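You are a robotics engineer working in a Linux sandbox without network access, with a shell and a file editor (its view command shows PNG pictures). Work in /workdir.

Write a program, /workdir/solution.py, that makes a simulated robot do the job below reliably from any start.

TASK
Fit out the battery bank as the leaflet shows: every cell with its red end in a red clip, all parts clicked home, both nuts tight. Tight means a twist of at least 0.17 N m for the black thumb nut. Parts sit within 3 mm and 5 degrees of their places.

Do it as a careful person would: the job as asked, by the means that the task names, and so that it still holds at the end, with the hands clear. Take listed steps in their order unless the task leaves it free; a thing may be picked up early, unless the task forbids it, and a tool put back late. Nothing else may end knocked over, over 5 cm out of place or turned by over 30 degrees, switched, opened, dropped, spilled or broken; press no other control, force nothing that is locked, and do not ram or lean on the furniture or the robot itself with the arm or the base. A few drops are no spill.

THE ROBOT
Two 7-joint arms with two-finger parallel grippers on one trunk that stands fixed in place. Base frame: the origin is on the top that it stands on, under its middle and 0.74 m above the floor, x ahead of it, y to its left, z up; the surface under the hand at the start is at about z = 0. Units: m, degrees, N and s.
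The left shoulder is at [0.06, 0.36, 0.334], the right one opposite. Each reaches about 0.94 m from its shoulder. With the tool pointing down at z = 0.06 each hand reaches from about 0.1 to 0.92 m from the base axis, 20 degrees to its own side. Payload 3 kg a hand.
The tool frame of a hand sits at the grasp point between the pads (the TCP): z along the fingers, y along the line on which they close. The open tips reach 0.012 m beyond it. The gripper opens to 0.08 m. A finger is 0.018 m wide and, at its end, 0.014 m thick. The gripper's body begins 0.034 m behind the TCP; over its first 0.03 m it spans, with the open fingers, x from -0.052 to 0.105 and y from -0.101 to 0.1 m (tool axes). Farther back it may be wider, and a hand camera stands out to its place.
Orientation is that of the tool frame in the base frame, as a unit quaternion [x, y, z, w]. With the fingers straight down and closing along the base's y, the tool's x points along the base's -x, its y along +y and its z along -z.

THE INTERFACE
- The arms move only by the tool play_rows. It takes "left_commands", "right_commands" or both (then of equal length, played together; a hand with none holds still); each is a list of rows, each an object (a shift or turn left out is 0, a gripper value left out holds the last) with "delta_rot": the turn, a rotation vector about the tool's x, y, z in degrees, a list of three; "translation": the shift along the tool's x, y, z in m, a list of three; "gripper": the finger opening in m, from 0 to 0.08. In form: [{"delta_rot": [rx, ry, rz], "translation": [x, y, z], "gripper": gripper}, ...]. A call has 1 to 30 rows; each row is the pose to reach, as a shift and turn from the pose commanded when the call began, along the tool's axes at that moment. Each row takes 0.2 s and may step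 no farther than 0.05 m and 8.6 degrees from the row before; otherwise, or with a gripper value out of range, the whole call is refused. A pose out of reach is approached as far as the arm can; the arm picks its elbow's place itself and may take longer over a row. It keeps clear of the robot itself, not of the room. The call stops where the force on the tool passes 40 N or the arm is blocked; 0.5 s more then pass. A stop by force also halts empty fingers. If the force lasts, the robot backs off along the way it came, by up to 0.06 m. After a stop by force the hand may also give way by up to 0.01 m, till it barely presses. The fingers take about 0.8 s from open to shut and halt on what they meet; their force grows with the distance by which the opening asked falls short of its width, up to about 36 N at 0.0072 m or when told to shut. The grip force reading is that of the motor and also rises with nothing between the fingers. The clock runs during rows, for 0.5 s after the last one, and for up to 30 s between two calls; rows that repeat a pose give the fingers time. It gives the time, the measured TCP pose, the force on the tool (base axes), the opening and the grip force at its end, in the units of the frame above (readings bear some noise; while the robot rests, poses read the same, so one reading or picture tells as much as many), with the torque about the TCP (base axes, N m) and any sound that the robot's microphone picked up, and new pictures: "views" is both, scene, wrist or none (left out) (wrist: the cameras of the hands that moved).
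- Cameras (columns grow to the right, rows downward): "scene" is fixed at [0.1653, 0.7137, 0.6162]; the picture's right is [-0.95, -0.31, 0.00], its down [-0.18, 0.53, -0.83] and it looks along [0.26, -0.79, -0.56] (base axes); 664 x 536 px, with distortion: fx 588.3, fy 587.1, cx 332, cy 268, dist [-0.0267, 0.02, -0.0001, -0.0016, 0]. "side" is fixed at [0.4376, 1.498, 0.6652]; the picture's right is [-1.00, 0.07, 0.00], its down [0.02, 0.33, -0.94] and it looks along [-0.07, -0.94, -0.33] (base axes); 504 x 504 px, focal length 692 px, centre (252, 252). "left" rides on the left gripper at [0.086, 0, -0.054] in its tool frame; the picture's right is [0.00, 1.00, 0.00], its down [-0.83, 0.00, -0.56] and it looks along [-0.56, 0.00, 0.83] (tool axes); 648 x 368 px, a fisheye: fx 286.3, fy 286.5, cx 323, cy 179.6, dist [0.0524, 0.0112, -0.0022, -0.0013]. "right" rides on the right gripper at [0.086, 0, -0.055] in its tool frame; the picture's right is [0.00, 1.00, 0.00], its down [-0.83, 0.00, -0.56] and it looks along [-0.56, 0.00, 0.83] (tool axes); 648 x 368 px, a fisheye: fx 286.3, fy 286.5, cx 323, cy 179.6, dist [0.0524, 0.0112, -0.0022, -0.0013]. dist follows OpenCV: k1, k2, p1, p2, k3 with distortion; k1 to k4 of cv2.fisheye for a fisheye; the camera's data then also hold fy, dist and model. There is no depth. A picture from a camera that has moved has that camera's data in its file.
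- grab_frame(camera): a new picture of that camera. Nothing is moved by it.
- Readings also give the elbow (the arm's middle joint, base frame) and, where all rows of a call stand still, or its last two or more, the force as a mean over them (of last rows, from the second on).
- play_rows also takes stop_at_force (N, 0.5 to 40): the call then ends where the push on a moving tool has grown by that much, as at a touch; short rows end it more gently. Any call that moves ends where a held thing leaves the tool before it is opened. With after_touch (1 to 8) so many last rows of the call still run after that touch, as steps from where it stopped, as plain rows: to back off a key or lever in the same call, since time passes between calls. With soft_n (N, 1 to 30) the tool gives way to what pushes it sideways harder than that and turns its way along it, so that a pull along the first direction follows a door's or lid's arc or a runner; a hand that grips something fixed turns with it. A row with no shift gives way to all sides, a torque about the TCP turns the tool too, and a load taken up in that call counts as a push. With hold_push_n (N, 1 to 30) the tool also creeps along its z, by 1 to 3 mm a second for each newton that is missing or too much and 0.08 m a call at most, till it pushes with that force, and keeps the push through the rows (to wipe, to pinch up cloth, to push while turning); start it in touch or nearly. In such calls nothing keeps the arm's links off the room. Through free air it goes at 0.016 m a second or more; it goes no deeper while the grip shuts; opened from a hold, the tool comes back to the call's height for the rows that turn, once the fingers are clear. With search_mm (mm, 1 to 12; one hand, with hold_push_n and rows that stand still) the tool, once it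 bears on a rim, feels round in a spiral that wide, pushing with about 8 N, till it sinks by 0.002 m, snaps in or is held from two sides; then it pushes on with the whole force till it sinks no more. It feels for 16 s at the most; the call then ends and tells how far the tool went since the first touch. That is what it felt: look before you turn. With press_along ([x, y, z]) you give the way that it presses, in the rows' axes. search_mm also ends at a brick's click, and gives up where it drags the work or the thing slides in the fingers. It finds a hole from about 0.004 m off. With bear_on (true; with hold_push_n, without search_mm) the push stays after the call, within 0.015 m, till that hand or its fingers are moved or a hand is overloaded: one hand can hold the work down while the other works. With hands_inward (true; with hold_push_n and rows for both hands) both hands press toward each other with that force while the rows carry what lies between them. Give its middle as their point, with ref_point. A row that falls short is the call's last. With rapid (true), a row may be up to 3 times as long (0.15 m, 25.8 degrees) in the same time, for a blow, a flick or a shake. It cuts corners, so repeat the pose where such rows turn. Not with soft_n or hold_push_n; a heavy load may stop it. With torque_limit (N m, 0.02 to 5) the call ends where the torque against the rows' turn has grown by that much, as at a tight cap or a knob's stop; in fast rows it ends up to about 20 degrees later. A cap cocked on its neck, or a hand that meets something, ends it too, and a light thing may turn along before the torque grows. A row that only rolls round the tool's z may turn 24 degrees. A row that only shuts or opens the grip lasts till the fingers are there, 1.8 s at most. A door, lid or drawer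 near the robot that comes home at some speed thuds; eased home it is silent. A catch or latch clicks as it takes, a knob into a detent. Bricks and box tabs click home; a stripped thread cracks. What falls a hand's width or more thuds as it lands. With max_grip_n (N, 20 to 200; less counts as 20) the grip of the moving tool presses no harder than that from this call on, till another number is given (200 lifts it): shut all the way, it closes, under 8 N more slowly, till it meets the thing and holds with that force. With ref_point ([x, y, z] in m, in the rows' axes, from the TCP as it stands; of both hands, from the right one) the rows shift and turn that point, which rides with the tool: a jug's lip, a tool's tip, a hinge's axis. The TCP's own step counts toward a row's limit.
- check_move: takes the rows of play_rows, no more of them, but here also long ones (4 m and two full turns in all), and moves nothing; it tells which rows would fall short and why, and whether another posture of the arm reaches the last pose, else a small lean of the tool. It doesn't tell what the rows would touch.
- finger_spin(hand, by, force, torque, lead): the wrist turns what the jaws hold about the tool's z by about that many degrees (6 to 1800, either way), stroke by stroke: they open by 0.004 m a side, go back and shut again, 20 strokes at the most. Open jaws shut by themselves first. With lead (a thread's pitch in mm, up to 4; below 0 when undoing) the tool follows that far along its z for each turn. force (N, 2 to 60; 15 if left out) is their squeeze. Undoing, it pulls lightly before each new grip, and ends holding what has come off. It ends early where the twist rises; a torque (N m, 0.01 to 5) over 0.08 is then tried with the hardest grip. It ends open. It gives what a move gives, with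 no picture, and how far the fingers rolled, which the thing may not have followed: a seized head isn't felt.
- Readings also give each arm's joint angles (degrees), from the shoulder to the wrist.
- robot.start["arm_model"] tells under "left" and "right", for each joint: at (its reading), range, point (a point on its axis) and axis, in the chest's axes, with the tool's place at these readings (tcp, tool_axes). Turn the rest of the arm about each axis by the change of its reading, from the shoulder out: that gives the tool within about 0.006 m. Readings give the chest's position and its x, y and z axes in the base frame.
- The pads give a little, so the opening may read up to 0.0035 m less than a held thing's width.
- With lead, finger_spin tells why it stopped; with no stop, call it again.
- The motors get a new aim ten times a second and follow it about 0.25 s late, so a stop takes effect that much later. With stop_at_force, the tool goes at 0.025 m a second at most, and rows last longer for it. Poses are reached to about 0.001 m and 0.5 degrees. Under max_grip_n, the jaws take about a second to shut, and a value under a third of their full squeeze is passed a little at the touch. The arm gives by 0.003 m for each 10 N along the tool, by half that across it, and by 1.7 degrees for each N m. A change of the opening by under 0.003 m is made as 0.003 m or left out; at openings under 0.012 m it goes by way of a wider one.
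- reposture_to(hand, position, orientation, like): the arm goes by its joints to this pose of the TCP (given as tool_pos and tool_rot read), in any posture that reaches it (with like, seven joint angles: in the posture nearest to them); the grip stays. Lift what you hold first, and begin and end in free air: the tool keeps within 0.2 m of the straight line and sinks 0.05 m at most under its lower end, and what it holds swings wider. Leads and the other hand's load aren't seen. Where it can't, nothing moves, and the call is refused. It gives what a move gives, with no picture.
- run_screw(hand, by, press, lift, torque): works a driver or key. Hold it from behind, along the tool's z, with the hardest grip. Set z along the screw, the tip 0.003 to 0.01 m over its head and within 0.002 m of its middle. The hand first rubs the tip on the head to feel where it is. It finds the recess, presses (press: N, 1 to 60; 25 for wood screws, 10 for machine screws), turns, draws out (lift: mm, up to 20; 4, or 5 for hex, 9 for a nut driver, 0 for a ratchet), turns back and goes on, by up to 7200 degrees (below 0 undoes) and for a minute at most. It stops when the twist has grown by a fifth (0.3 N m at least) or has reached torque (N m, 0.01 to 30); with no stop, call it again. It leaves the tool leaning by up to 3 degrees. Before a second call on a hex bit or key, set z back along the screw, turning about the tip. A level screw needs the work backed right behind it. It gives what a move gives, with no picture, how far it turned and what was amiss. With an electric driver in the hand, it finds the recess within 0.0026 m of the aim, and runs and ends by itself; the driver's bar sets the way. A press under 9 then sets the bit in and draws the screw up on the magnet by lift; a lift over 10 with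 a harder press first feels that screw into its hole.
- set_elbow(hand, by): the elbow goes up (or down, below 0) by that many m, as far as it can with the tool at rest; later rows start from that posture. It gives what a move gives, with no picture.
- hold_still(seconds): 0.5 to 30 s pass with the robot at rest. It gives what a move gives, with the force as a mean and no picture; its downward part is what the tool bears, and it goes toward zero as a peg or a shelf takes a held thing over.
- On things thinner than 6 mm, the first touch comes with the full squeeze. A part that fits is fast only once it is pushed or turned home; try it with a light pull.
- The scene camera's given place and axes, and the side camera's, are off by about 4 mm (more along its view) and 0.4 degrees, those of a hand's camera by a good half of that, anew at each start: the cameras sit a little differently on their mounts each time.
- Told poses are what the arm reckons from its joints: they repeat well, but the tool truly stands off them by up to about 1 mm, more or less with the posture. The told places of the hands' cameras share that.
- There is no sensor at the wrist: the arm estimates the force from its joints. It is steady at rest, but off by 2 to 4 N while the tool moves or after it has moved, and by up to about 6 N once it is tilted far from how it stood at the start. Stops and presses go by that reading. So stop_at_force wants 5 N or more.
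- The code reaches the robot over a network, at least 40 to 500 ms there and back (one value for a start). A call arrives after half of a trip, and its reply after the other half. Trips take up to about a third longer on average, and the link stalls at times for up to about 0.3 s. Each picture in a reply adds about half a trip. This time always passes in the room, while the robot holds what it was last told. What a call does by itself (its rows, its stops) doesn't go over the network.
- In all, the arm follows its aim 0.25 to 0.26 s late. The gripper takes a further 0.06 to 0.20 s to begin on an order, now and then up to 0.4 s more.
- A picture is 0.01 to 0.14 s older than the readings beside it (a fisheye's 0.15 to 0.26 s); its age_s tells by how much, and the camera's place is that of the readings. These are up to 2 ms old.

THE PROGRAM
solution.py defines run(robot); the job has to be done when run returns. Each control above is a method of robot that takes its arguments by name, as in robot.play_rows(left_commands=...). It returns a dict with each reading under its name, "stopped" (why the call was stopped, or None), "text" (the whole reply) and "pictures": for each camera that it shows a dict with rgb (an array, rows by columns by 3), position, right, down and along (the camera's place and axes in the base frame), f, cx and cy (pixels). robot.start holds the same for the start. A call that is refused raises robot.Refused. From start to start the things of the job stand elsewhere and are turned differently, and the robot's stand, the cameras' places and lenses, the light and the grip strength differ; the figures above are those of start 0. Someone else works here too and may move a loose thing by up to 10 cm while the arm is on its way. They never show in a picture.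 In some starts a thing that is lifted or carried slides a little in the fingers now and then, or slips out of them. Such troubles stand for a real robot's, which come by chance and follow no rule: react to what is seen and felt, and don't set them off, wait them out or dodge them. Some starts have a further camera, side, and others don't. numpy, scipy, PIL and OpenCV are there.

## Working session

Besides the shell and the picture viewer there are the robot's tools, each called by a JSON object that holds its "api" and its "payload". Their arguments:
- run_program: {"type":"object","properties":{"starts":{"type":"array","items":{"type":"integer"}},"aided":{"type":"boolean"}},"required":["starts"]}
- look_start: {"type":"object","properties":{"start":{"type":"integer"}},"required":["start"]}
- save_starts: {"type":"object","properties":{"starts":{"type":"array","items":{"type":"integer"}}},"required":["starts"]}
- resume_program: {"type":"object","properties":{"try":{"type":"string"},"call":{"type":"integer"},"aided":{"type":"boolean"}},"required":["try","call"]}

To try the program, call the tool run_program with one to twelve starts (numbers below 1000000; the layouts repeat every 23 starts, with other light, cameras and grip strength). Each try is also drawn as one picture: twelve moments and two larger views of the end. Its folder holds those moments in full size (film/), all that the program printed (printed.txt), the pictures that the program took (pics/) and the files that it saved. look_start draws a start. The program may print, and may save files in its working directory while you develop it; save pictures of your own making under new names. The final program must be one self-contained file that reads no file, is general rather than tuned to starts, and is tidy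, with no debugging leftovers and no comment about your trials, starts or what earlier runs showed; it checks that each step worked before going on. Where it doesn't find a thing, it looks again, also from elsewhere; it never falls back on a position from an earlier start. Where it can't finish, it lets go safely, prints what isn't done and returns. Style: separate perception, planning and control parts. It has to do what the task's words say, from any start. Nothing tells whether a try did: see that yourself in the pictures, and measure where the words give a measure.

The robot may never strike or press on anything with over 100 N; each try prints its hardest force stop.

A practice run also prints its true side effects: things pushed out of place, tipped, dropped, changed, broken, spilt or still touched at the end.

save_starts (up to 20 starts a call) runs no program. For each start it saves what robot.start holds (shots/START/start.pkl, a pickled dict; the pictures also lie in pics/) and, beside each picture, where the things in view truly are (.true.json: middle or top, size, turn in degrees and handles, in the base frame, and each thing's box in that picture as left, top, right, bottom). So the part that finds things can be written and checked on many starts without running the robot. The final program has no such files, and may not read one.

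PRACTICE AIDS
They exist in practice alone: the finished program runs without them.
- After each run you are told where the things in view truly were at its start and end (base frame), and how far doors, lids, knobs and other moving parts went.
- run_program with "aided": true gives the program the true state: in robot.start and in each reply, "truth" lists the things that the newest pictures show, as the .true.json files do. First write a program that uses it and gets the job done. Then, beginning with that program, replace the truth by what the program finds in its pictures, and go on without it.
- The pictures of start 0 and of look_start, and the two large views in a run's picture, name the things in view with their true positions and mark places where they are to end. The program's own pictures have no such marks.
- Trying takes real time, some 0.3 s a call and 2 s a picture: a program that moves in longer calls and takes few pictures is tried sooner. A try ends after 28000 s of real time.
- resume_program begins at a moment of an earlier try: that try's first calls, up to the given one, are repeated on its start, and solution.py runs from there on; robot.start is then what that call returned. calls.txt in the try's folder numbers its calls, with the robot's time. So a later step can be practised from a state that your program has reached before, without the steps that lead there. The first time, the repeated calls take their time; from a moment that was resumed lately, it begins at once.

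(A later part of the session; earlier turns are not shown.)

{"api": "run_program", "payload": {"starts": [15,16,18,19,20,21,22], "aided": true}}

```text
start 15: the program ran to its end; ended at 217 s after 112 calls; force stops 0; side effects: none; picture: runs/014_start15/film.png
truly, at the start (base frame, m): cell cover middle [0.502, 0.042, 0.011], turned -88.0 degrees; yellow fuse middle [0.131, -0.057, 0.005], turned 170.0 degrees; green fuse middle [0.186, 0.059, 0.005], turned -34.0 degrees; orange fuse middle [0.095, -0.219, 0.005], turned 161.0 degrees; blue fuse middle [0.136, 0.0, 0.005], turned 113.0 degrees; black relay middle [0.205, -0.417, 0.014], turned -25.0 degrees; purple relay middle [0.362, -0.442, 0.014], turned 29.0 degrees; volt meter middle [0.457, -0.375, 0.014], turned 104.0 degrees; charging module middle [0.351, -0.185, 0.02], turned -156.0 degrees; isolator link middle [0.106, -0.142, 0.008], turned -25.0 degrees; battery cell middle [0.099, 0.089, 0.011], turned 85.0 degrees; battery cell middle [0.3, 0.245, 0.018], turned 90.0 degrees; battery cell middle [0.34, 0.245, 0.018], turned -90.0 degrees; battery cell middle [0.378, 0.245, 0.018], turned -90.0 degrees; battery cell middle [0.416, 0.245, 0.018], turned 90.0 degrees; battery cell middle [0.454, 0.245, 0.018], turned -90.0 degrees
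truly, at the end (base frame, m): cell cover middle [0.502, 0.042, 0.011], turned -88.0 degrees; yellow fuse middle [0.131, -0.057, 0.005], turned 170.0 degrees; green fuse middle [0.186, 0.059, 0.005], turned -34.0 degrees; orange fuse middle [0.095, -0.219, 0.005], turned 161.0 degrees; blue fuse middle [0.136, 0.0, 0.005], turned 113.0 degrees; black relay middle [0.205, -0.417, 0.014], turned -25.0 degrees; purple relay middle [0.362, -0.442, 0.014], turned 29.0 degrees; volt meter middle [0.457, -0.375, 0.014], turned 104.0 degrees; charging module middle [0.351, -0.185, 0.02], turned -156.0 degrees; isolator link middle [0.106, -0.142, 0.008], turned -25.0 degrees; battery cell middle [0.099, 0.089, 0.011], turned 85.0 degrees; battery cell middle [0.3, 0.245, 0.018], turned 90.0 degrees; battery cell middle [0.34, 0.245, 0.018], turned -90.0 degrees; battery cell middle [0.378, 0.245, 0.018], turned -90.0 degrees; battery cell middle [0.416, 0.245, 0.018], turned 90.0 degrees; battery cell middle [0.454, 0.245, 0.018], turned -90.0 degrees
[0.2903 0.2851 0.4853] [0.2473 0.283  0.5781] [ 0.029   0.0936 -0.9952]
[ 0.2906 -0.2851  0.485 ] [ 0.2491 -0.2839  0.5775] [ 0.0298 -0.096  -0.9949]
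t 68.3
the right arm has no way to where it is needed
t 216.5 44

start 16: the program ran to its end; ended at 161 s after 107 calls; force stops 0; side effects: none; picture: runs/014_start16/film.png
truly, at the start (base frame, m): cell cover middle [0.494, -0.036, 0.011], turned -72.0 degrees; yellow fuse middle [0.298, -0.471, 0.005], turned 31.0 degrees; green fuse middle [0.128, -0.173, 0.005], turned 175.0 degrees; orange fuse middle [0.161, -0.432, 0.005], turned -9.0 degrees; blue fuse middle [0.549, -0.308, 0.005], turned -11.0 degrees; black relay middle [0.191, -0.303, 0.014], turned 74.0 degrees; purple relay middle [0.167, -0.24, 0.014], turned 111.0 degrees; volt meter middle [0.518, -0.432, 0.013], turned 95.0 degrees; charging module middle [0.236, -0.517, 0.015], turned 103.0 degrees; isolator link middle [0.125, -0.114, 0.008], turned 63.0 degrees; battery cell middle [0.159, 0.121, 0.011], turned -151.0 degrees; battery cell middle [0.3, 0.145, 0.018], turned 90.0 degrees; battery cell middle [0.34, 0.145, 0.018], turned -90.0 degrees; battery cell middle [0.378, 0.145, 0.018], turned -90.0 degrees; battery cell middle [0.416, 0.145, 0.018], turned 90.0 degrees; battery cell middle [0.454, 0.145, 0.018], turned -90.0 degrees
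truly, at the end (base frame, m): cell cover middle [0.494, -0.036, 0.011], turned -72.0 degrees; yellow fuse middle [0.298, -0.471, 0.005], turned 31.0 degrees; green fuse middle [0.128, -0.173, 0.005], turned 175.0 degrees; orange fuse middle [0.161, -0.432, 0.005], turned -9.0 degrees; blue fuse middle [0.549, -0.308, 0.005], turned -11.0 degrees; black relay middle [0.191, -0.303, 0.014], turned 74.0 degrees; purple relay middle [0.167, -0.24, 0.014], turned 111.0 degrees; volt meter middle [0.518, -0.432, 0.013], turned 95.0 degrees; isolator link middle [0.125, -0.114, 0.008], turned 63.0 degrees; battery cell middle [0.159, 0.121, 0.011], turned -151.0 degrees; battery cell middle [0.3, 0.145, 0.018], turned 90.0 degrees; battery cell middle [0.34, 0.145, 0.018], turned -90.0 degrees; battery cell middle [0.378, 0.145, 0.018], turned -90.0 degrees; battery cell middle [0.416, 0.145, 0.018], turned 90.0 degrees; battery cell middle [0.454, 0.145, 0.018], turned -90.0 degrees; black thumb nut middle [0.553, -0.364, 0.008], turned -173.0 degrees
[0.29   0.285  0.4856] [0.2478 0.2826 0.5783] [ 0.0297  0.0933 -0.9952]
[ 0.2901 -0.2855  0.4852] [ 0.2496 -0.283   0.5779] [ 0.0267 -0.092  -0.9954]
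t 49.6
t 161.0 45

start 18: the program ran to its end; ended at 221 s after 113 calls; force stops 0; side effects: none; picture: runs/014_start18/film.png
truly, at the start (base frame, m): cell cover middle [0.502, 0.016, 0.011], turned -98.0 degrees; yellow fuse middle [0.184, -0.31, 0.005], turned 75.0 degrees; green fuse middle [0.455, -0.151, 0.005], turned 26.0 degrees; orange fuse middle [0.508, -0.264, 0.005], turned 153.0 degrees; blue fuse middle [0.358, -0.391, 0.005], turned 72.0 degrees; black relay middle [0.188, -0.23, 0.014], turned 72.0 degrees; purple relay middle [0.163, -0.131, 0.014], turned 130.0 degrees; volt meter middle [0.298, -0.365, 0.013], turned 42.0 degrees; charging module middle [0.204, 0.011, 0.017], turned 22.0 degrees; isolator link middle [0.587, -0.338, 0.008], turned 51.0 degrees; battery cell middle [0.141, 0.112, 0.011], turned 120.0 degrees; battery cell middle [0.3, 0.245, 0.018], turned 90.0 degrees; battery cell middle [0.34, 0.245, 0.018], turned -90.0 degrees; battery cell middle [0.378, 0.245, 0.018], turned -90.0 degrees; battery cell middle [0.416, 0.245, 0.018], turned 90.0 degrees; battery cell middle [0.512, 0.232, 0.011], turned 84.0 degrees
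truly, at the end (base frame, m): cell cover middle [0.502, 0.016, 0.011], turned -98.0 degrees; yellow fuse middle [0.184, -0.31, 0.005], turned 75.0 degrees; green fuse middle [0.455, -0.151, 0.005], turned 26.0 degrees; orange fuse middle [0.508, -0.264, 0.005], turned 153.0 degrees; blue fuse middle [0.358, -0.391, 0.005], turned 72.0 degrees; black relay middle [0.188, -0.23, 0.014], turned 72.0 degrees; purple relay middle [0.163, -0.131, 0.014], turned 130.0 degrees; volt meter middle [0.298, -0.365, 0.013], turned 42.0 degrees; charging module middle [0.204, 0.011, 0.017], turned 22.0 degrees; isolator link middle [0.587, -0.338, 0.008], turned 51.0 degrees; battery cell middle [0.141, 0.112, 0.011], turned 120.0 degrees; battery cell middle [0.3, 0.245, 0.018], turned 90.0 degrees; battery cell middle [0.34, 0.245, 0.018], turned -90.0 degrees; battery cell middle [0.378, 0.245, 0.018], turned -90.0 degrees; battery cell middle [0.416, 0.245, 0.018], turned 90.0 degrees; battery cell middle [0.512, 0.232, 0.011], turned 84.0 degrees
[0.2905 0.2856 0.4852] [0.2488 0.2838 0.5777] [ 0.0296  0.0875 -0.9957]
[ 0.29   -0.2854  0.4855] [ 0.2486 -0.2816  0.578 ] [ 0.026  -0.0991 -0.9947]
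t 68.5
t 220.6 46

start 19: the program ran to its end; ended at 144 s after 112 calls; force stops 0; side effects: none; picture: runs/014_start19/film.png
truly, at the start (base frame, m): cell cover middle [0.499, -0.088, 0.011], turned -89.0 degrees; yellow fuse middle [0.173, 0.024, 0.005], turned -153.0 degrees; green fuse middle [0.353, -0.285, 0.01], turned -72.0 degrees; orange fuse middle [0.525, -0.255, 0.005], turned 67.0 degrees; blue fuse middle [0.423, -0.229, 0.005], turned 98.0 degrees; black relay middle [0.112, -0.124, 0.014], turned -65.0 degrees; purple relay middle [0.152, -0.466, 0.014], turned -155.0 degrees; volt meter middle [0.308, -0.513, 0.014], turned -19.0 degrees; charging module middle [0.553, -0.468, 0.015], turned -120.0 degrees; isolator link middle [0.215, -0.281, 0.012], turned -108.0 degrees; battery cell middle [0.165, 0.163, 0.011], turned 135.0 degrees; battery cell middle [0.3, 0.145, 0.018], turned 90.0 degrees; battery cell middle [0.34, 0.145, 0.018], turned -90.0 degrees; battery cell middle [0.378, 0.145, 0.018], turned -90.0 degrees; battery cell middle [0.416, 0.145, 0.019], turned 90.0 degrees; battery cell middle [0.533, 0.071, 0.011], turned 58.0 degrees
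truly, at the end (base frame, m): cell cover middle [0.499, -0.088, 0.011], turned -89.0 degrees; yellow fuse middle [0.173, 0.024, 0.005], turned -153.0 degrees; green fuse middle [0.353, -0.285, 0.01], turned -72.0 degrees; orange fuse middle [0.525, -0.255, 0.005], turned 67.0 degrees; blue fuse middle [0.423, -0.229, 0.005], turned 98.0 degrees; black relay middle [0.112, -0.124, 0.014], turned -65.0 degrees; purple relay middle [0.152, -0.466, 0.014], turned -155.0 degrees; volt meter middle [0.308, -0.513, 0.014], turned -19.0 degrees; charging module middle [0.553, -0.468, 0.015], turned -120.0 degrees; isolator link middle [0.215, -0.281, 0.012], turned -108.0 degrees; battery cell middle [0.165, 0.163, 0.011], turned 135.0 degrees; battery cell middle [0.3, 0.145, 0.018], turned 90.0 degrees; battery cell middle [0.34, 0.145, 0.018], turned -90.0 degrees; battery cell middle [0.378, 0.145, 0.018], turned -90.0 degrees; battery cell middle [0.416, 0.145, 0.019], turned 90.0 degrees; battery cell middle [0.533, 0.071, 0.011], turned 58.0 degrees
[0.2905 0.2849 0.4855] [0.2483 0.2831 0.5781] [ 0.0315  0.092  -0.9952]
[ 0.2904 -0.285   0.4851] [ 0.247  -0.2818  0.5773] [ 0.0328 -0.0928 -0.9952]
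t 47.8
the right arm has no way to where it is needed
t 143.6 45

start 20: the program ran to its end; ended at 152 s after 109 calls; force stops 0; side effects: none; picture: runs/014_start20/film.png
truly, at the start (base frame, m): cell cover middle [0.502, 0.039, 0.011], turned -86.0 degrees; yellow fuse middle [0.194, 0.048, 0.005], turned 164.0 degrees; green fuse middle [0.165, -0.214, 0.005], turned -135.0 degrees; orange fuse middle [0.328, -0.356, 0.005], turned 12.0 degrees; blue fuse middle [0.174, -0.093, 0.005], turned -147.0 degrees; black relay middle [0.14, -0.011, 0.014], turned -158.0 degrees; purple relay middle [0.553, -0.26, 0.014], turned 40.0 degrees; volt meter middle [0.442, -0.169, 0.013], turned -139.0 degrees; charging module middle [0.529, -0.335, 0.015], turned 13.0 degrees; isolator link middle [0.487, -0.113, 0.008], turned 104.0 degrees; battery cell middle [0.168, 0.226, 0.011], turned 2.0 degrees; battery cell middle [0.3, 0.245, 0.018], turned 90.0 degrees; battery cell middle [0.34, 0.245, 0.018], turned -90.0 degrees; battery cell middle [0.378, 0.245, 0.018], turned -90.0 degrees; battery cell middle [0.416, 0.245, 0.019], turned 90.0 degrees; battery cell middle [0.574, 0.23, 0.011], turned 90.0 degrees
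truly, at the end (base frame, m): cell cover middle [0.502, 0.039, 0.011], turned -86.0 degrees; yellow fuse middle [0.194, 0.048, 0.005], turned 164.0 degrees; green fuse middle [0.165, -0.214, 0.005], turned -135.0 degrees; orange fuse middle [0.328, -0.356, 0.005], turned 12.0 degrees; blue fuse middle [0.174, -0.093, 0.005], turned -147.0 degrees; black relay middle [0.14, -0.011, 0.014], turned -158.0 degrees; purple relay middle [0.553, -0.26, 0.014], turned 40.0 degrees; volt meter middle [0.442, -0.169, 0.013], turned -139.0 degrees; charging module middle [0.529, -0.335, 0.015], turned 13.0 degrees; isolator link middle [0.487, -0.113, 0.008], turned 104.0 degrees; battery cell middle [0.168, 0.226, 0.011], turned 2.0 degrees; battery cell middle [0.3, 0.245, 0.018], turned 90.0 degrees; battery cell middle [0.34, 0.245, 0.018], turned -90.0 degrees; battery cell middle [0.378, 0.245, 0.018], turned -90.0 degrees; battery cell middle [0.416, 0.245, 0.019], turned 90.0 degrees; battery cell middle [0.574, 0.23, 0.011], turned 90.0 degrees
[0.2899 0.2852 0.4858] [0.2473 0.2828 0.5784] [ 0.0313  0.0955 -0.995 ]
[ 0.2901 -0.2854  0.4855] [ 0.2497 -0.2833  0.5777] [ 0.0271 -0.0933 -0.9953]
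t 48.4
t 151.8 46

start 21: the program ran to its end; ended at 186 s after 104 calls; force stops 0; side effects: none; picture: runs/014_start21/film.png
truly, at the start (base frame, m): cell cover middle [0.496, -0.375, 0.011], turned -87.0 degrees; yellow fuse middle [0.153, -0.448, 0.005], turned 28.0 degrees; green fuse middle [0.486, -0.584, 0.005], turned 170.0 degrees; orange fuse middle [0.596, -0.688, 0.005], turned -60.0 degrees; blue fuse middle [0.176, -0.612, 0.005], turned 157.0 degrees; black relay middle [0.319, -0.585, 0.014], turned -8.0 degrees; purple relay middle [0.399, -0.805, 0.014], turned 109.0 degrees; volt meter middle [0.232, -0.81, 0.014], turned 62.0 degrees; charging module middle [0.418, -0.746, 0.015], turned 177.0 degrees; isolator link middle [0.455, -0.529, 0.008], turned 43.0 degrees; battery cell middle [0.145, -0.096, 0.011], turned -30.0 degrees; battery cell middle [0.3, -0.155, 0.018], turned 90.0 degrees; battery cell middle [0.34, -0.155, 0.018], turned -90.0 degrees; battery cell middle [0.378, -0.155, 0.018], turned -90.0 degrees; battery cell middle [0.416, -0.155, 0.018], turned 90.0 degrees; battery cell middle [0.545, -0.195, 0.011], turned -67.0 degrees
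truly, at the end (base frame, m): cell cover middle [0.496, -0.375, 0.011], turned -87.0 degrees; yellow fuse middle [0.153, -0.448, 0.005], turned 28.0 degrees; green fuse middle [0.486, -0.584, 0.005], turned 170.0 degrees; orange fuse middle [0.596, -0.688, 0.005], turned -60.0 degrees; blue fuse middle [0.176, -0.612, 0.005], turned 157.0 degrees; black relay middle [0.319, -0.585, 0.014], turned -8.0 degrees; purple relay middle [0.399, -0.805, 0.014], turned 109.0 degrees; volt meter middle [0.232, -0.81, 0.014], turned 62.0 degrees; charging module middle [0.418, -0.746, 0.015], turned 177.0 degrees; isolator link middle [0.455, -0.529, 0.008], turned 43.0 degrees; battery cell middle [0.145, -0.096, 0.011], turned -30.0 degrees; battery cell middle [0.3, -0.155, 0.018], turned 90.0 degrees; battery cell middle [0.34, -0.155, 0.018], turned -90.0 degrees; battery cell middle [0.378, -0.155, 0.018], turned -90.0 degrees; battery cell middle [0.416, -0.155, 0.018], turned 90.0 degrees; battery cell middle [0.545, -0.195, 0.011], turned -67.0 degrees
[0.2899 0.2853 0.4859] [0.2477 0.2828 0.5783] [ 0.0306  0.0932 -0.9952]
[ 0.2903 -0.2856  0.486 ] [ 0.2488 -0.2822  0.5781] [ 0.0276 -0.0978 -0.9948]
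t 65.1
t 185.7 46

start 22: the program ran to its end; ended at 189 s after 132 calls; force stops 0; side effects: none; picture: runs/014_start22/film.png
truly, at the start (base frame, m): cell cover middle [0.497, -0.072, 0.011], turned -88.0 degrees; yellow fuse middle [0.145, -0.129, 0.005], turned 112.0 degrees; green fuse middle [0.054, -0.24, 0.005], turned -116.0 degrees; orange fuse middle [0.3, -0.503, 0.005], turned 83.0 degrees; blue fuse middle [0.242, -0.486, 0.005], turned -143.0 degrees; black relay middle [0.174, -0.458, 0.014], turned -139.0 degrees; purple relay middle [0.595, -0.407, 0.014], turned 54.0 degrees; volt meter middle [0.461, -0.241, 0.014], turned -130.0 degrees; charging module middle [0.331, -0.447, 0.018], turned 99.0 degrees; isolator link middle [0.456, -0.459, 0.008], turned -35.0 degrees; battery cell middle [0.119, 0.063, 0.011], turned 36.0 degrees; battery cell middle [0.3, 0.145, 0.018], turned 90.0 degrees; battery cell middle [0.34, 0.145, 0.018], turned -90.0 degrees; battery cell middle [0.378, 0.145, 0.018], turned -90.0 degrees; battery cell middle [0.416, 0.145, 0.018], turned 90.0 degrees; battery cell middle [0.511, 0.093, 0.011], turned -144.0 degrees
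truly, at the end (base frame, m): cell cover middle [0.497, -0.072, 0.011], turned -88.0 degrees; yellow fuse middle [0.145, -0.129, 0.005], turned 112.0 degrees; green fuse middle [0.054, -0.24, 0.005], turned -116.0 degrees; orange fuse middle [0.3, -0.503, 0.005], turned 83.0 degrees; blue fuse middle [0.242, -0.486, 0.005], turned -143.0 degrees; black relay middle [0.174, -0.458, 0.014], turned -139.0 degrees; purple relay middle [0.595, -0.407, 0.014], turned 54.0 degrees; volt meter middle [0.461, -0.241, 0.014], turned -130.0 degrees; charging module middle [0.331, -0.447, 0.018], turned 99.0 degrees; isolator link middle [0.456, -0.459, 0.008], turned -35.0 degrees; battery cell middle [0.119, 0.063, 0.011], turned 36.0 degrees; battery cell middle [0.3, 0.145, 0.018], turned 90.0 degrees; battery cell middle [0.34, 0.145, 0.018], turned -90.0 degrees; battery cell middle [0.378, 0.145, 0.018], turned -90.0 degrees; battery cell middle [0.416, 0.145, 0.018], turned 90.0 degrees; battery cell middle [0.511, 0.093, 0.011], turned -144.0 degrees
[0.2897 0.2851 0.4853] [0.247  0.2829 0.5781] [ 0.0282  0.095  -0.9951]
[ 0.2899 -0.2854  0.4852] [ 0.2491 -0.2842  0.5773] [ 0.0309 -0.0932 -0.9951]
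t 50.5
the right arm has no way to where it is needed
the right arm has no way to where it is needed
t 189.2 44
```

```bash
cd /workdir; ls; wc -l src/* dev/*.py
```

```text
dev
pics
runs
shots
solution.py
src
start0
view
    63 src/10_geometry.py
   105 src/20_shapes.py
    88 src/22_parts.py
   101 src/30_camera.py
   132 src/32_fit.py
   118 src/40_kinematics.py
   143 src/42_clearance.py
    93 src/44_routes.py
    62 src/46_grasps.py
   237 src/48_plans.py
    53 src/49_viewpoints.py
    88 src/50_control.py
    65 src/52_crew.py
    47 dev/ba.py
    25 dev/cam0.py
    50 dev/dims.py
    34 dev/e1.py
    37 dev/e2.py
    34 dev/feas.py
     4 dev/head.py
    17 dev/k2.py
    21 dev/k3.py
    36 dev/kin.py
    11 dev/ld.py
    36 dev/lib0.py
    14 dev/m2.py
    17 dev/m3.py
    12 dev/m4.py
    19 dev/m5.py
     9 dev/m6.py
    23 dev/meas.py
    16 dev/mont.py
     7 dev/off.py
     4 dev/pk.py
     8 dev/t1.py
    15 dev/truth.py
    13 dev/vis.py
    33 dev/x.py
  1890 total
```

```bash
cd /workdir; cat src/10_geometry.py src/20_shapes.py src/22_parts.py
```

```text
# ======================================================================================
# Geometry
# ======================================================================================

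MM = 0.001
EX, EY, EZ = np.eye(3)


def unit(v):
    v = np.asarray(v, float)
    return v / (np.linalg.norm(v, axis=-1, keepdims=True) + 1e-12)


def frame(position=(0, 0, 0), rotation=None):
    """A rigid transform as a 4 x 4 matrix."""
    T = np.eye(4)
    T[:3, 3] = position
    if rotation is not None:
        T[:3, :3] = rotation
    return T


def shift(x=0.0, y=0.0, z=0.0):
    return frame((x, y, z))


def turn(axis, degrees):
    return twist(np.r_[0, 0, 0, unit(axis) * np.radians(degrees)])


def twist(v):
    """The transform of a shift v[:3] and a rotation vector v[3:]."""
    return frame(v[:3], cv2.Rodrigues(np.asarray(v[3:6], float))[0])


def untwist(T):
    return np.r_[T[:3, 3], Rotation.from_matrix(T[:3, :3]).as_rotvec()]


def inv(T):
    return frame(-T[:3, 3] @ T[:3, :3], T[:3, :3].T)


def apply(T, points):
    return np.asarray(points, float) @ T[:3, :3].T + T[:3, 3]


def moved(T, offset):
    """T shifted along the axes of the frame that it is given in."""
    return frame(T[:3, 3] + offset, T[:3, :3])


def aimed(position, z, y):
    """The frame with the z axis given and its y axis as near to y as can be."""
    z = unit(z)
    x = unit(np.cross(y, z))
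    return frame(position, np.c_[x, np.cross(z, x), z])


def gap(A, B):
    """The distance (m) and the angle (degrees) between two frames."""
    d = untwist(inv(A) @ B)
    return np.linalg.norm(d[:3]), np.degrees(np.linalg.norm(d[3:]))
# ======================================================================================
# Shapes
# ======================================================================================

class Solid:
    """A convex prism (sizes in mm): a ring of corners drawn out along one axis, its edges rounded off."""

    def __init__(self, ring, centre, length, axis, tag, rounding=0.0):
        n = len(ring)
        self.tag, self.rounding, self.smooth = tag, rounding * MM, n > 4
        half = length / 2 - rounding
        order = np.roll([0, 1, 2], axis - 2)
        self.corners = (np.r_[np.c_[ring, np.full(n, -half)], np.c_[ring, np.full(n, half)]][:, order]
                        + centre) * MM
        sides = unit(np.roll(ring, -1, 0) - ring) @ np.array([[0, -1], [1, 0]])
        self.normals = np.r_[np.c_[sides, np.zeros(n)], [-EZ, EZ]][:, order]
        self.offsets = (self.corners @ self.normals.T).max(0) + self.rounding
        # Each edge: its two corners, then the face on its left and on its right as seen from outside.
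        self.edges = np.array([row for i in range(n) for row in (
            (i, (i + 1) % n, i, n), (i, i + n, (i - 1) % n, i), (i + n, (i + 1) % n + n, n + 1, i))])
        self.low = self.corners.min(0) - self.rounding
        self.high = self.corners.max(0) + self.rounding
        self.slack = (self.high - self.low) * 0.04 * self.smooth * (np.arange(3) != axis)


def block(centre, size, tag="body", rounding=0.0):
    x, y = np.array(size[:2]) / 2 - rounding
    return Solid(np.array([(x, y), (-x, y), (-x, -y), (x, -y)]), centre, size[2], 2, tag, rounding)


def rod(centre, diameter, length, axis=2, tag="body", sides=24, rounding=0.0):
    a = np.linspace(0, 2 * np.pi, sides, endpoint=False)
    radius = (diameter / 2 - rounding) * 2 / (1 + np.cos(np.pi / sides))
    return Solid(np.c_[np.cos(a), np.sin(a)] * radius, centre, length, axis, tag, rounding)


class Shape:
    """Solids that make up one rigid thing, with sample points along their edges."""

    def __init__(self, solids, spacing=1.5):
        self.solids = list(solids)
        self.normals = np.concatenate([s.normals for s in self.solids])
        self.offsets = np.concatenate([s.offsets for s in self.solids])
        self.first = np.cumsum([0] + [len(s.normals) for s in self.solids[:-1]])
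        self.corners = np.concatenate([s.corners for s in self.solids])
        self.padding = np.concatenate([np.full(len(s.corners), s.rounding) for s in self.solids])
        rows = []
        for index, s in enumerate(self.solids):
            for a, b, left, right in s.edges:
                span = s.corners[b] - s.corners[a]
                length = np.linalg.norm(span)
                sharp = s.normals[left] @ s.normals[right] < 0.5
                if length < 1.2 * MM and not s.smooth:
                    continue
                count = max(1, int(round(length / (spacing * MM))))
                rows += [np.r_[s.corners[a] + span * (k + 0.5) / count, span / length, s.normals[left],
                               s.normals[right], s.rounding, sharp, index] for k in range(count)]
        rows = np.array(rows)
        self.points, self.tangents, self.left, self.right = (rows[:, k:k + 3] for k in (0, 3, 6, 9))
        self.rounding, self.sharp, self.owner = rows[:, 12], rows[:, 13] > 0, rows[:, 14].astype(int)
        self.tags = np.array([s.tag for s in self.solids])[self.owner]

    def hides(self, points, eye):
        """For each point and solid: whether the solid lies between the point and the eye."""
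        near = points @ self.normals.T - self.offsets
        far = self.normals @ eye - self.offsets
        cross = near / (near - far + 1e-15)
        enter = np.where(near > 0, np.where(far > 0, 2.0, cross), 0.0)
        leave = np.where((near <= 0) & (far > 0), cross, 1.0)
        return np.maximum.reduceat(enter, self.first, 1) < np.minimum.reduceat(leave, self.first, 1)

    def visible_edges(self, eye):
        """Edge samples in sight of an eye (shape frame): index, point, outward normal, is-outline."""
        sight = eye - self.points
        left, right = (self.left * sight).sum(1) > 0, (self.right * sight).sum(1) > 0
        outline = left != right
        index = np.flatnonzero(outline | (left & right & self.sharp))
        sight, outline = unit(sight[index]), outline[index]
        outward = unit(np.cross(self.tangents[index], sight))
        between = unit(self.left[index] + self.right[index])
        outward[(outward * between).sum(1) < 0] *= -1
        points = self.points[index] + self.rounding[index, None] * np.where(outline[:, None], outward, between)
        hidden = self.hides(points + sight * 0.4 * MM, eye)
        hidden[np.arange(len(index)), self.owner[index]] = False
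        free = ~hidden.any(1)
        return index[free], points[free], outward[free], outline[free]

    def lowest(self, pose):
        """The height of the lowest point at this pose."""
        return (apply(pose, self.corners)[:, 2] - self.padding).min()

    def boxes(self, pose, tags=None):
        """Boxes that stand for the solids at this pose."""
        return [box(pose, s.low + s.slack, s.high - s.slack) for s in self.solids
                if (s.tag in tags if tags else s.tag != "print")]


def box(pose, low, high):
    """An oriented box as a 5 x 3 array: its three axes, its centre and its half sizes."""
    low, high = np.asarray(low, float), np.asarray(high, float)
    return np.r_[pose[:3, :3].T, [apply(pose, (low + high) / 2)], [(high - low) / 2]]


def box_mm(pose, x, y, z):
    return box(pose, *(np.array([x, y, z]).T * MM))
# ======================================================================================
# The things of the job (mm). A part's frame is upright when the part is in its place; the
# board's frame lies on the bench under the middle of the six cells, with the fuses toward -x.
# ======================================================================================

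class Kind:
    """A kind of part: its shape, its colour and the turns that leave it the same.

    Each pinch is a closing axis with the middle and size of the box whose two faces the pads may touch.
    """

    def __init__(self, name, solids, colour, pinches=None, twins=(np.eye(4),)):
        self.name, self.colour = name, colour
        self.shape = Shape(solids)
        self.pinches = pinches or [(axis, (s.low + s.high) / 2 / MM, (s.high - s.low) / MM)
                                   for s in solids if s.tag == "body" for axis in (0, 1)]
        self.twins = np.array(twins)
        self.body = self.shape.solids[0]
        corners = np.concatenate([s.corners for s in self.shape.solids if s.tag in ("body", "cap")])
        self.middle = (corners.min(0) + corners.max(0)) / 2
        self.radius = np.linalg.norm(self.shape.corners - self.middle, axis=1).max()


def turns_about(axis, count):
    return [turn(axis, 360 * k / count) for k in range(count)]


def pins(*rows):
    return [block((x, y, -5), (a, b, 10), "pin") for x, y, a, b in rows]


def fuse(colour):
    return Kind(colour + " fuse", [block((0, 0, 11), (29, 9, 22), rounding=0.5),
                                   *pins((-8.5, 0, 8.3, 1.5), (8.5, 0, 8.3, 1.5))],
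                colour, twins=turns_about(EZ, 2))


def relay(colour):
    return Kind(colour + " relay", [block((0, 0, 13), (28, 28, 26), rounding=0.5),
                                    *pins((4, -8, 6.4, 1.4), (4, 8, 6.4, 1.4), (-8, 0, 1.4, 6.4))],
                colour)


CELL = Kind("cell", [rod((0, 7.75, 0), 21.2, 54, 1, rounding=0.9), rod((0, -27, 0), 21.2, 15.5, 1, "cap", rounding=0.9)],
            "teal", [(0, (0, 0, 0), (21.2, 66, 2)), (1, (0, 0, 0), (13, 69.5, 13))], turns_about(EY, 24))
COVER = Kind("cover", [block((0, 0, 12.5), (12.6, 59.5, 19), rounding=1.8), block((0, 0, 1.5), (104, 212, 3), "clear")],
             "orange", [(0, (0, 0, 12.5), (12.6, 18, 19))], turns_about(EZ, 2))
NUT = Kind("nut", [rod((0, 0, 10.5), 23.6, 11), rod((0, 0, 2.5), 11, 5, tag="hub"), rod((0, 0, 16), 9.9, 0.1, tag="print")],
           "black", [(0, (0, 0, 10.5), (23.6, 2, 11)), (2, (0, 0, 8), (11, 11, 16))], turns_about(EZ, 12))
METER = Kind("volt meter", [block((0, 0, 9), (26, 48, 18), rounding=0.8), *pins((4, -11, 4, 12), (-4, 11, 4, 4))],
             "white")
CHARGER = Kind("charging module", [block((0, 0, 10), (26, 40, 20), rounding=0.8), *pins((4, 9, 4, 12), (-4, -9, 4, 4))],
               "green")
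LINK = Kind("isolator link", [block((0, 0, 6), (30, 16, 12), rounding=1), block((0, 0, 21), (22, 12, 18), rounding=2.5),
                              *pins((-8, 0, 4, 4), (8, 0, 4, 4))],
            "red", twins=turns_about(EZ, 2))

SOCKET_TOP = 27.0
# Plug-in parts in the leaflet's order: kind, the socket's middle and its size.
SOCKETS = [(relay("black"), (32, -137.8), (34, 34)), (relay("purple"), (32, -186.6), (34, 34)),
           (METER, (-26, -162), (30, 54)), (CHARGER, (-86, -162), (30, 46)),
           (fuse("yellow"), (-86, 80), (37.5, 18)), (fuse("green"), (-86, 50), (37.5, 18)),
           (fuse("orange"), (-86, 20), (37.5, 18)), (fuse("blue"), (-86, -10), (37.5, 18)),
           (LINK, (-86, -64), (37.5, 24))]
CELL_PLACES = [(x, y) for y in (-40, 40) for x in (0, -36, 36)]
STUDS = [(0, -94), (0, 94)]
# All steps in the leaflet's order: kind and place.
STEPS = ([(CELL, (x, y, 29)) for x, y in CELL_PLACES] + [(COVER, (0, 0, 48))]
         + [(NUT, (x, y, 51)) for x, y in STUDS] + [(kind, (x, y, SOCKET_TOP)) for kind, (x, y), _ in SOCKETS])

BOARD_TOP = 15.7
BOARD = Shape([block((-30, -53.5, BOARD_TOP / 2), (188, 330, BOARD_TOP), "plate")]
              + [block((x, y, (SOCKET_TOP + BOARD_TOP) / 2), (a, b, SOCKET_TOP - BOARD_TOP), "socket")
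                 for _, (x, y), (a, b) in SOCKETS]
              + [block((0, y + side * 24.5, 25), (101, 6, 19), "clip") for y in (-40, 40) for side in (-1, 1)]
              + [block((0, y + side * 37.5, 28), (82, 4, 24), "clip") for y in (-40, 40) for side in (-1, 1)]
              + [rod((x, y, 32), 13, 32, tag="post", sides=12) for x, y in STUDS]
              + [rod((x, y, 57), 6, 18, tag="post", sides=12) for x, y in STUDS], spacing=4)
# The white marks between the clips: x, y, and whether the mark is a plus.
MARKS = [(x, y, plus) for x in (-36, 0, 36) for y, plus in ((50.9, False), (29.1, True), (-29.1, False), (-50.9, True))]

# The fittings beside the board, and the zones round it that the arms stay out of.
FITTINGS = Shape([block((14.5, 192.5, 3.5), (241, 95, 7), "rack"), block((17.5, -318.5, 8.5), (255, 133, 17), "stand")]
                 + [block((14.5, 193 + side * 24, 13), (225, 6, 12), "pegs") for side in (-1, 1)], spacing=4)
KEEP_OUT = [((410, 900), (-900, 1500), (0, 1500)), ((-700, 900), (-900, -600), (0, 1500)),
            ((-130, 410), (300, 1500), (0, 110)), ((230, 410), (355, 1500), (0, 310))]
# The leaflet's frame lies at the middle of its foot, with x toward its back.
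LEAFLET_WIDTH, LEAFLET_HEIGHT, LEAFLET_LEAN = 425, 308, 20
```

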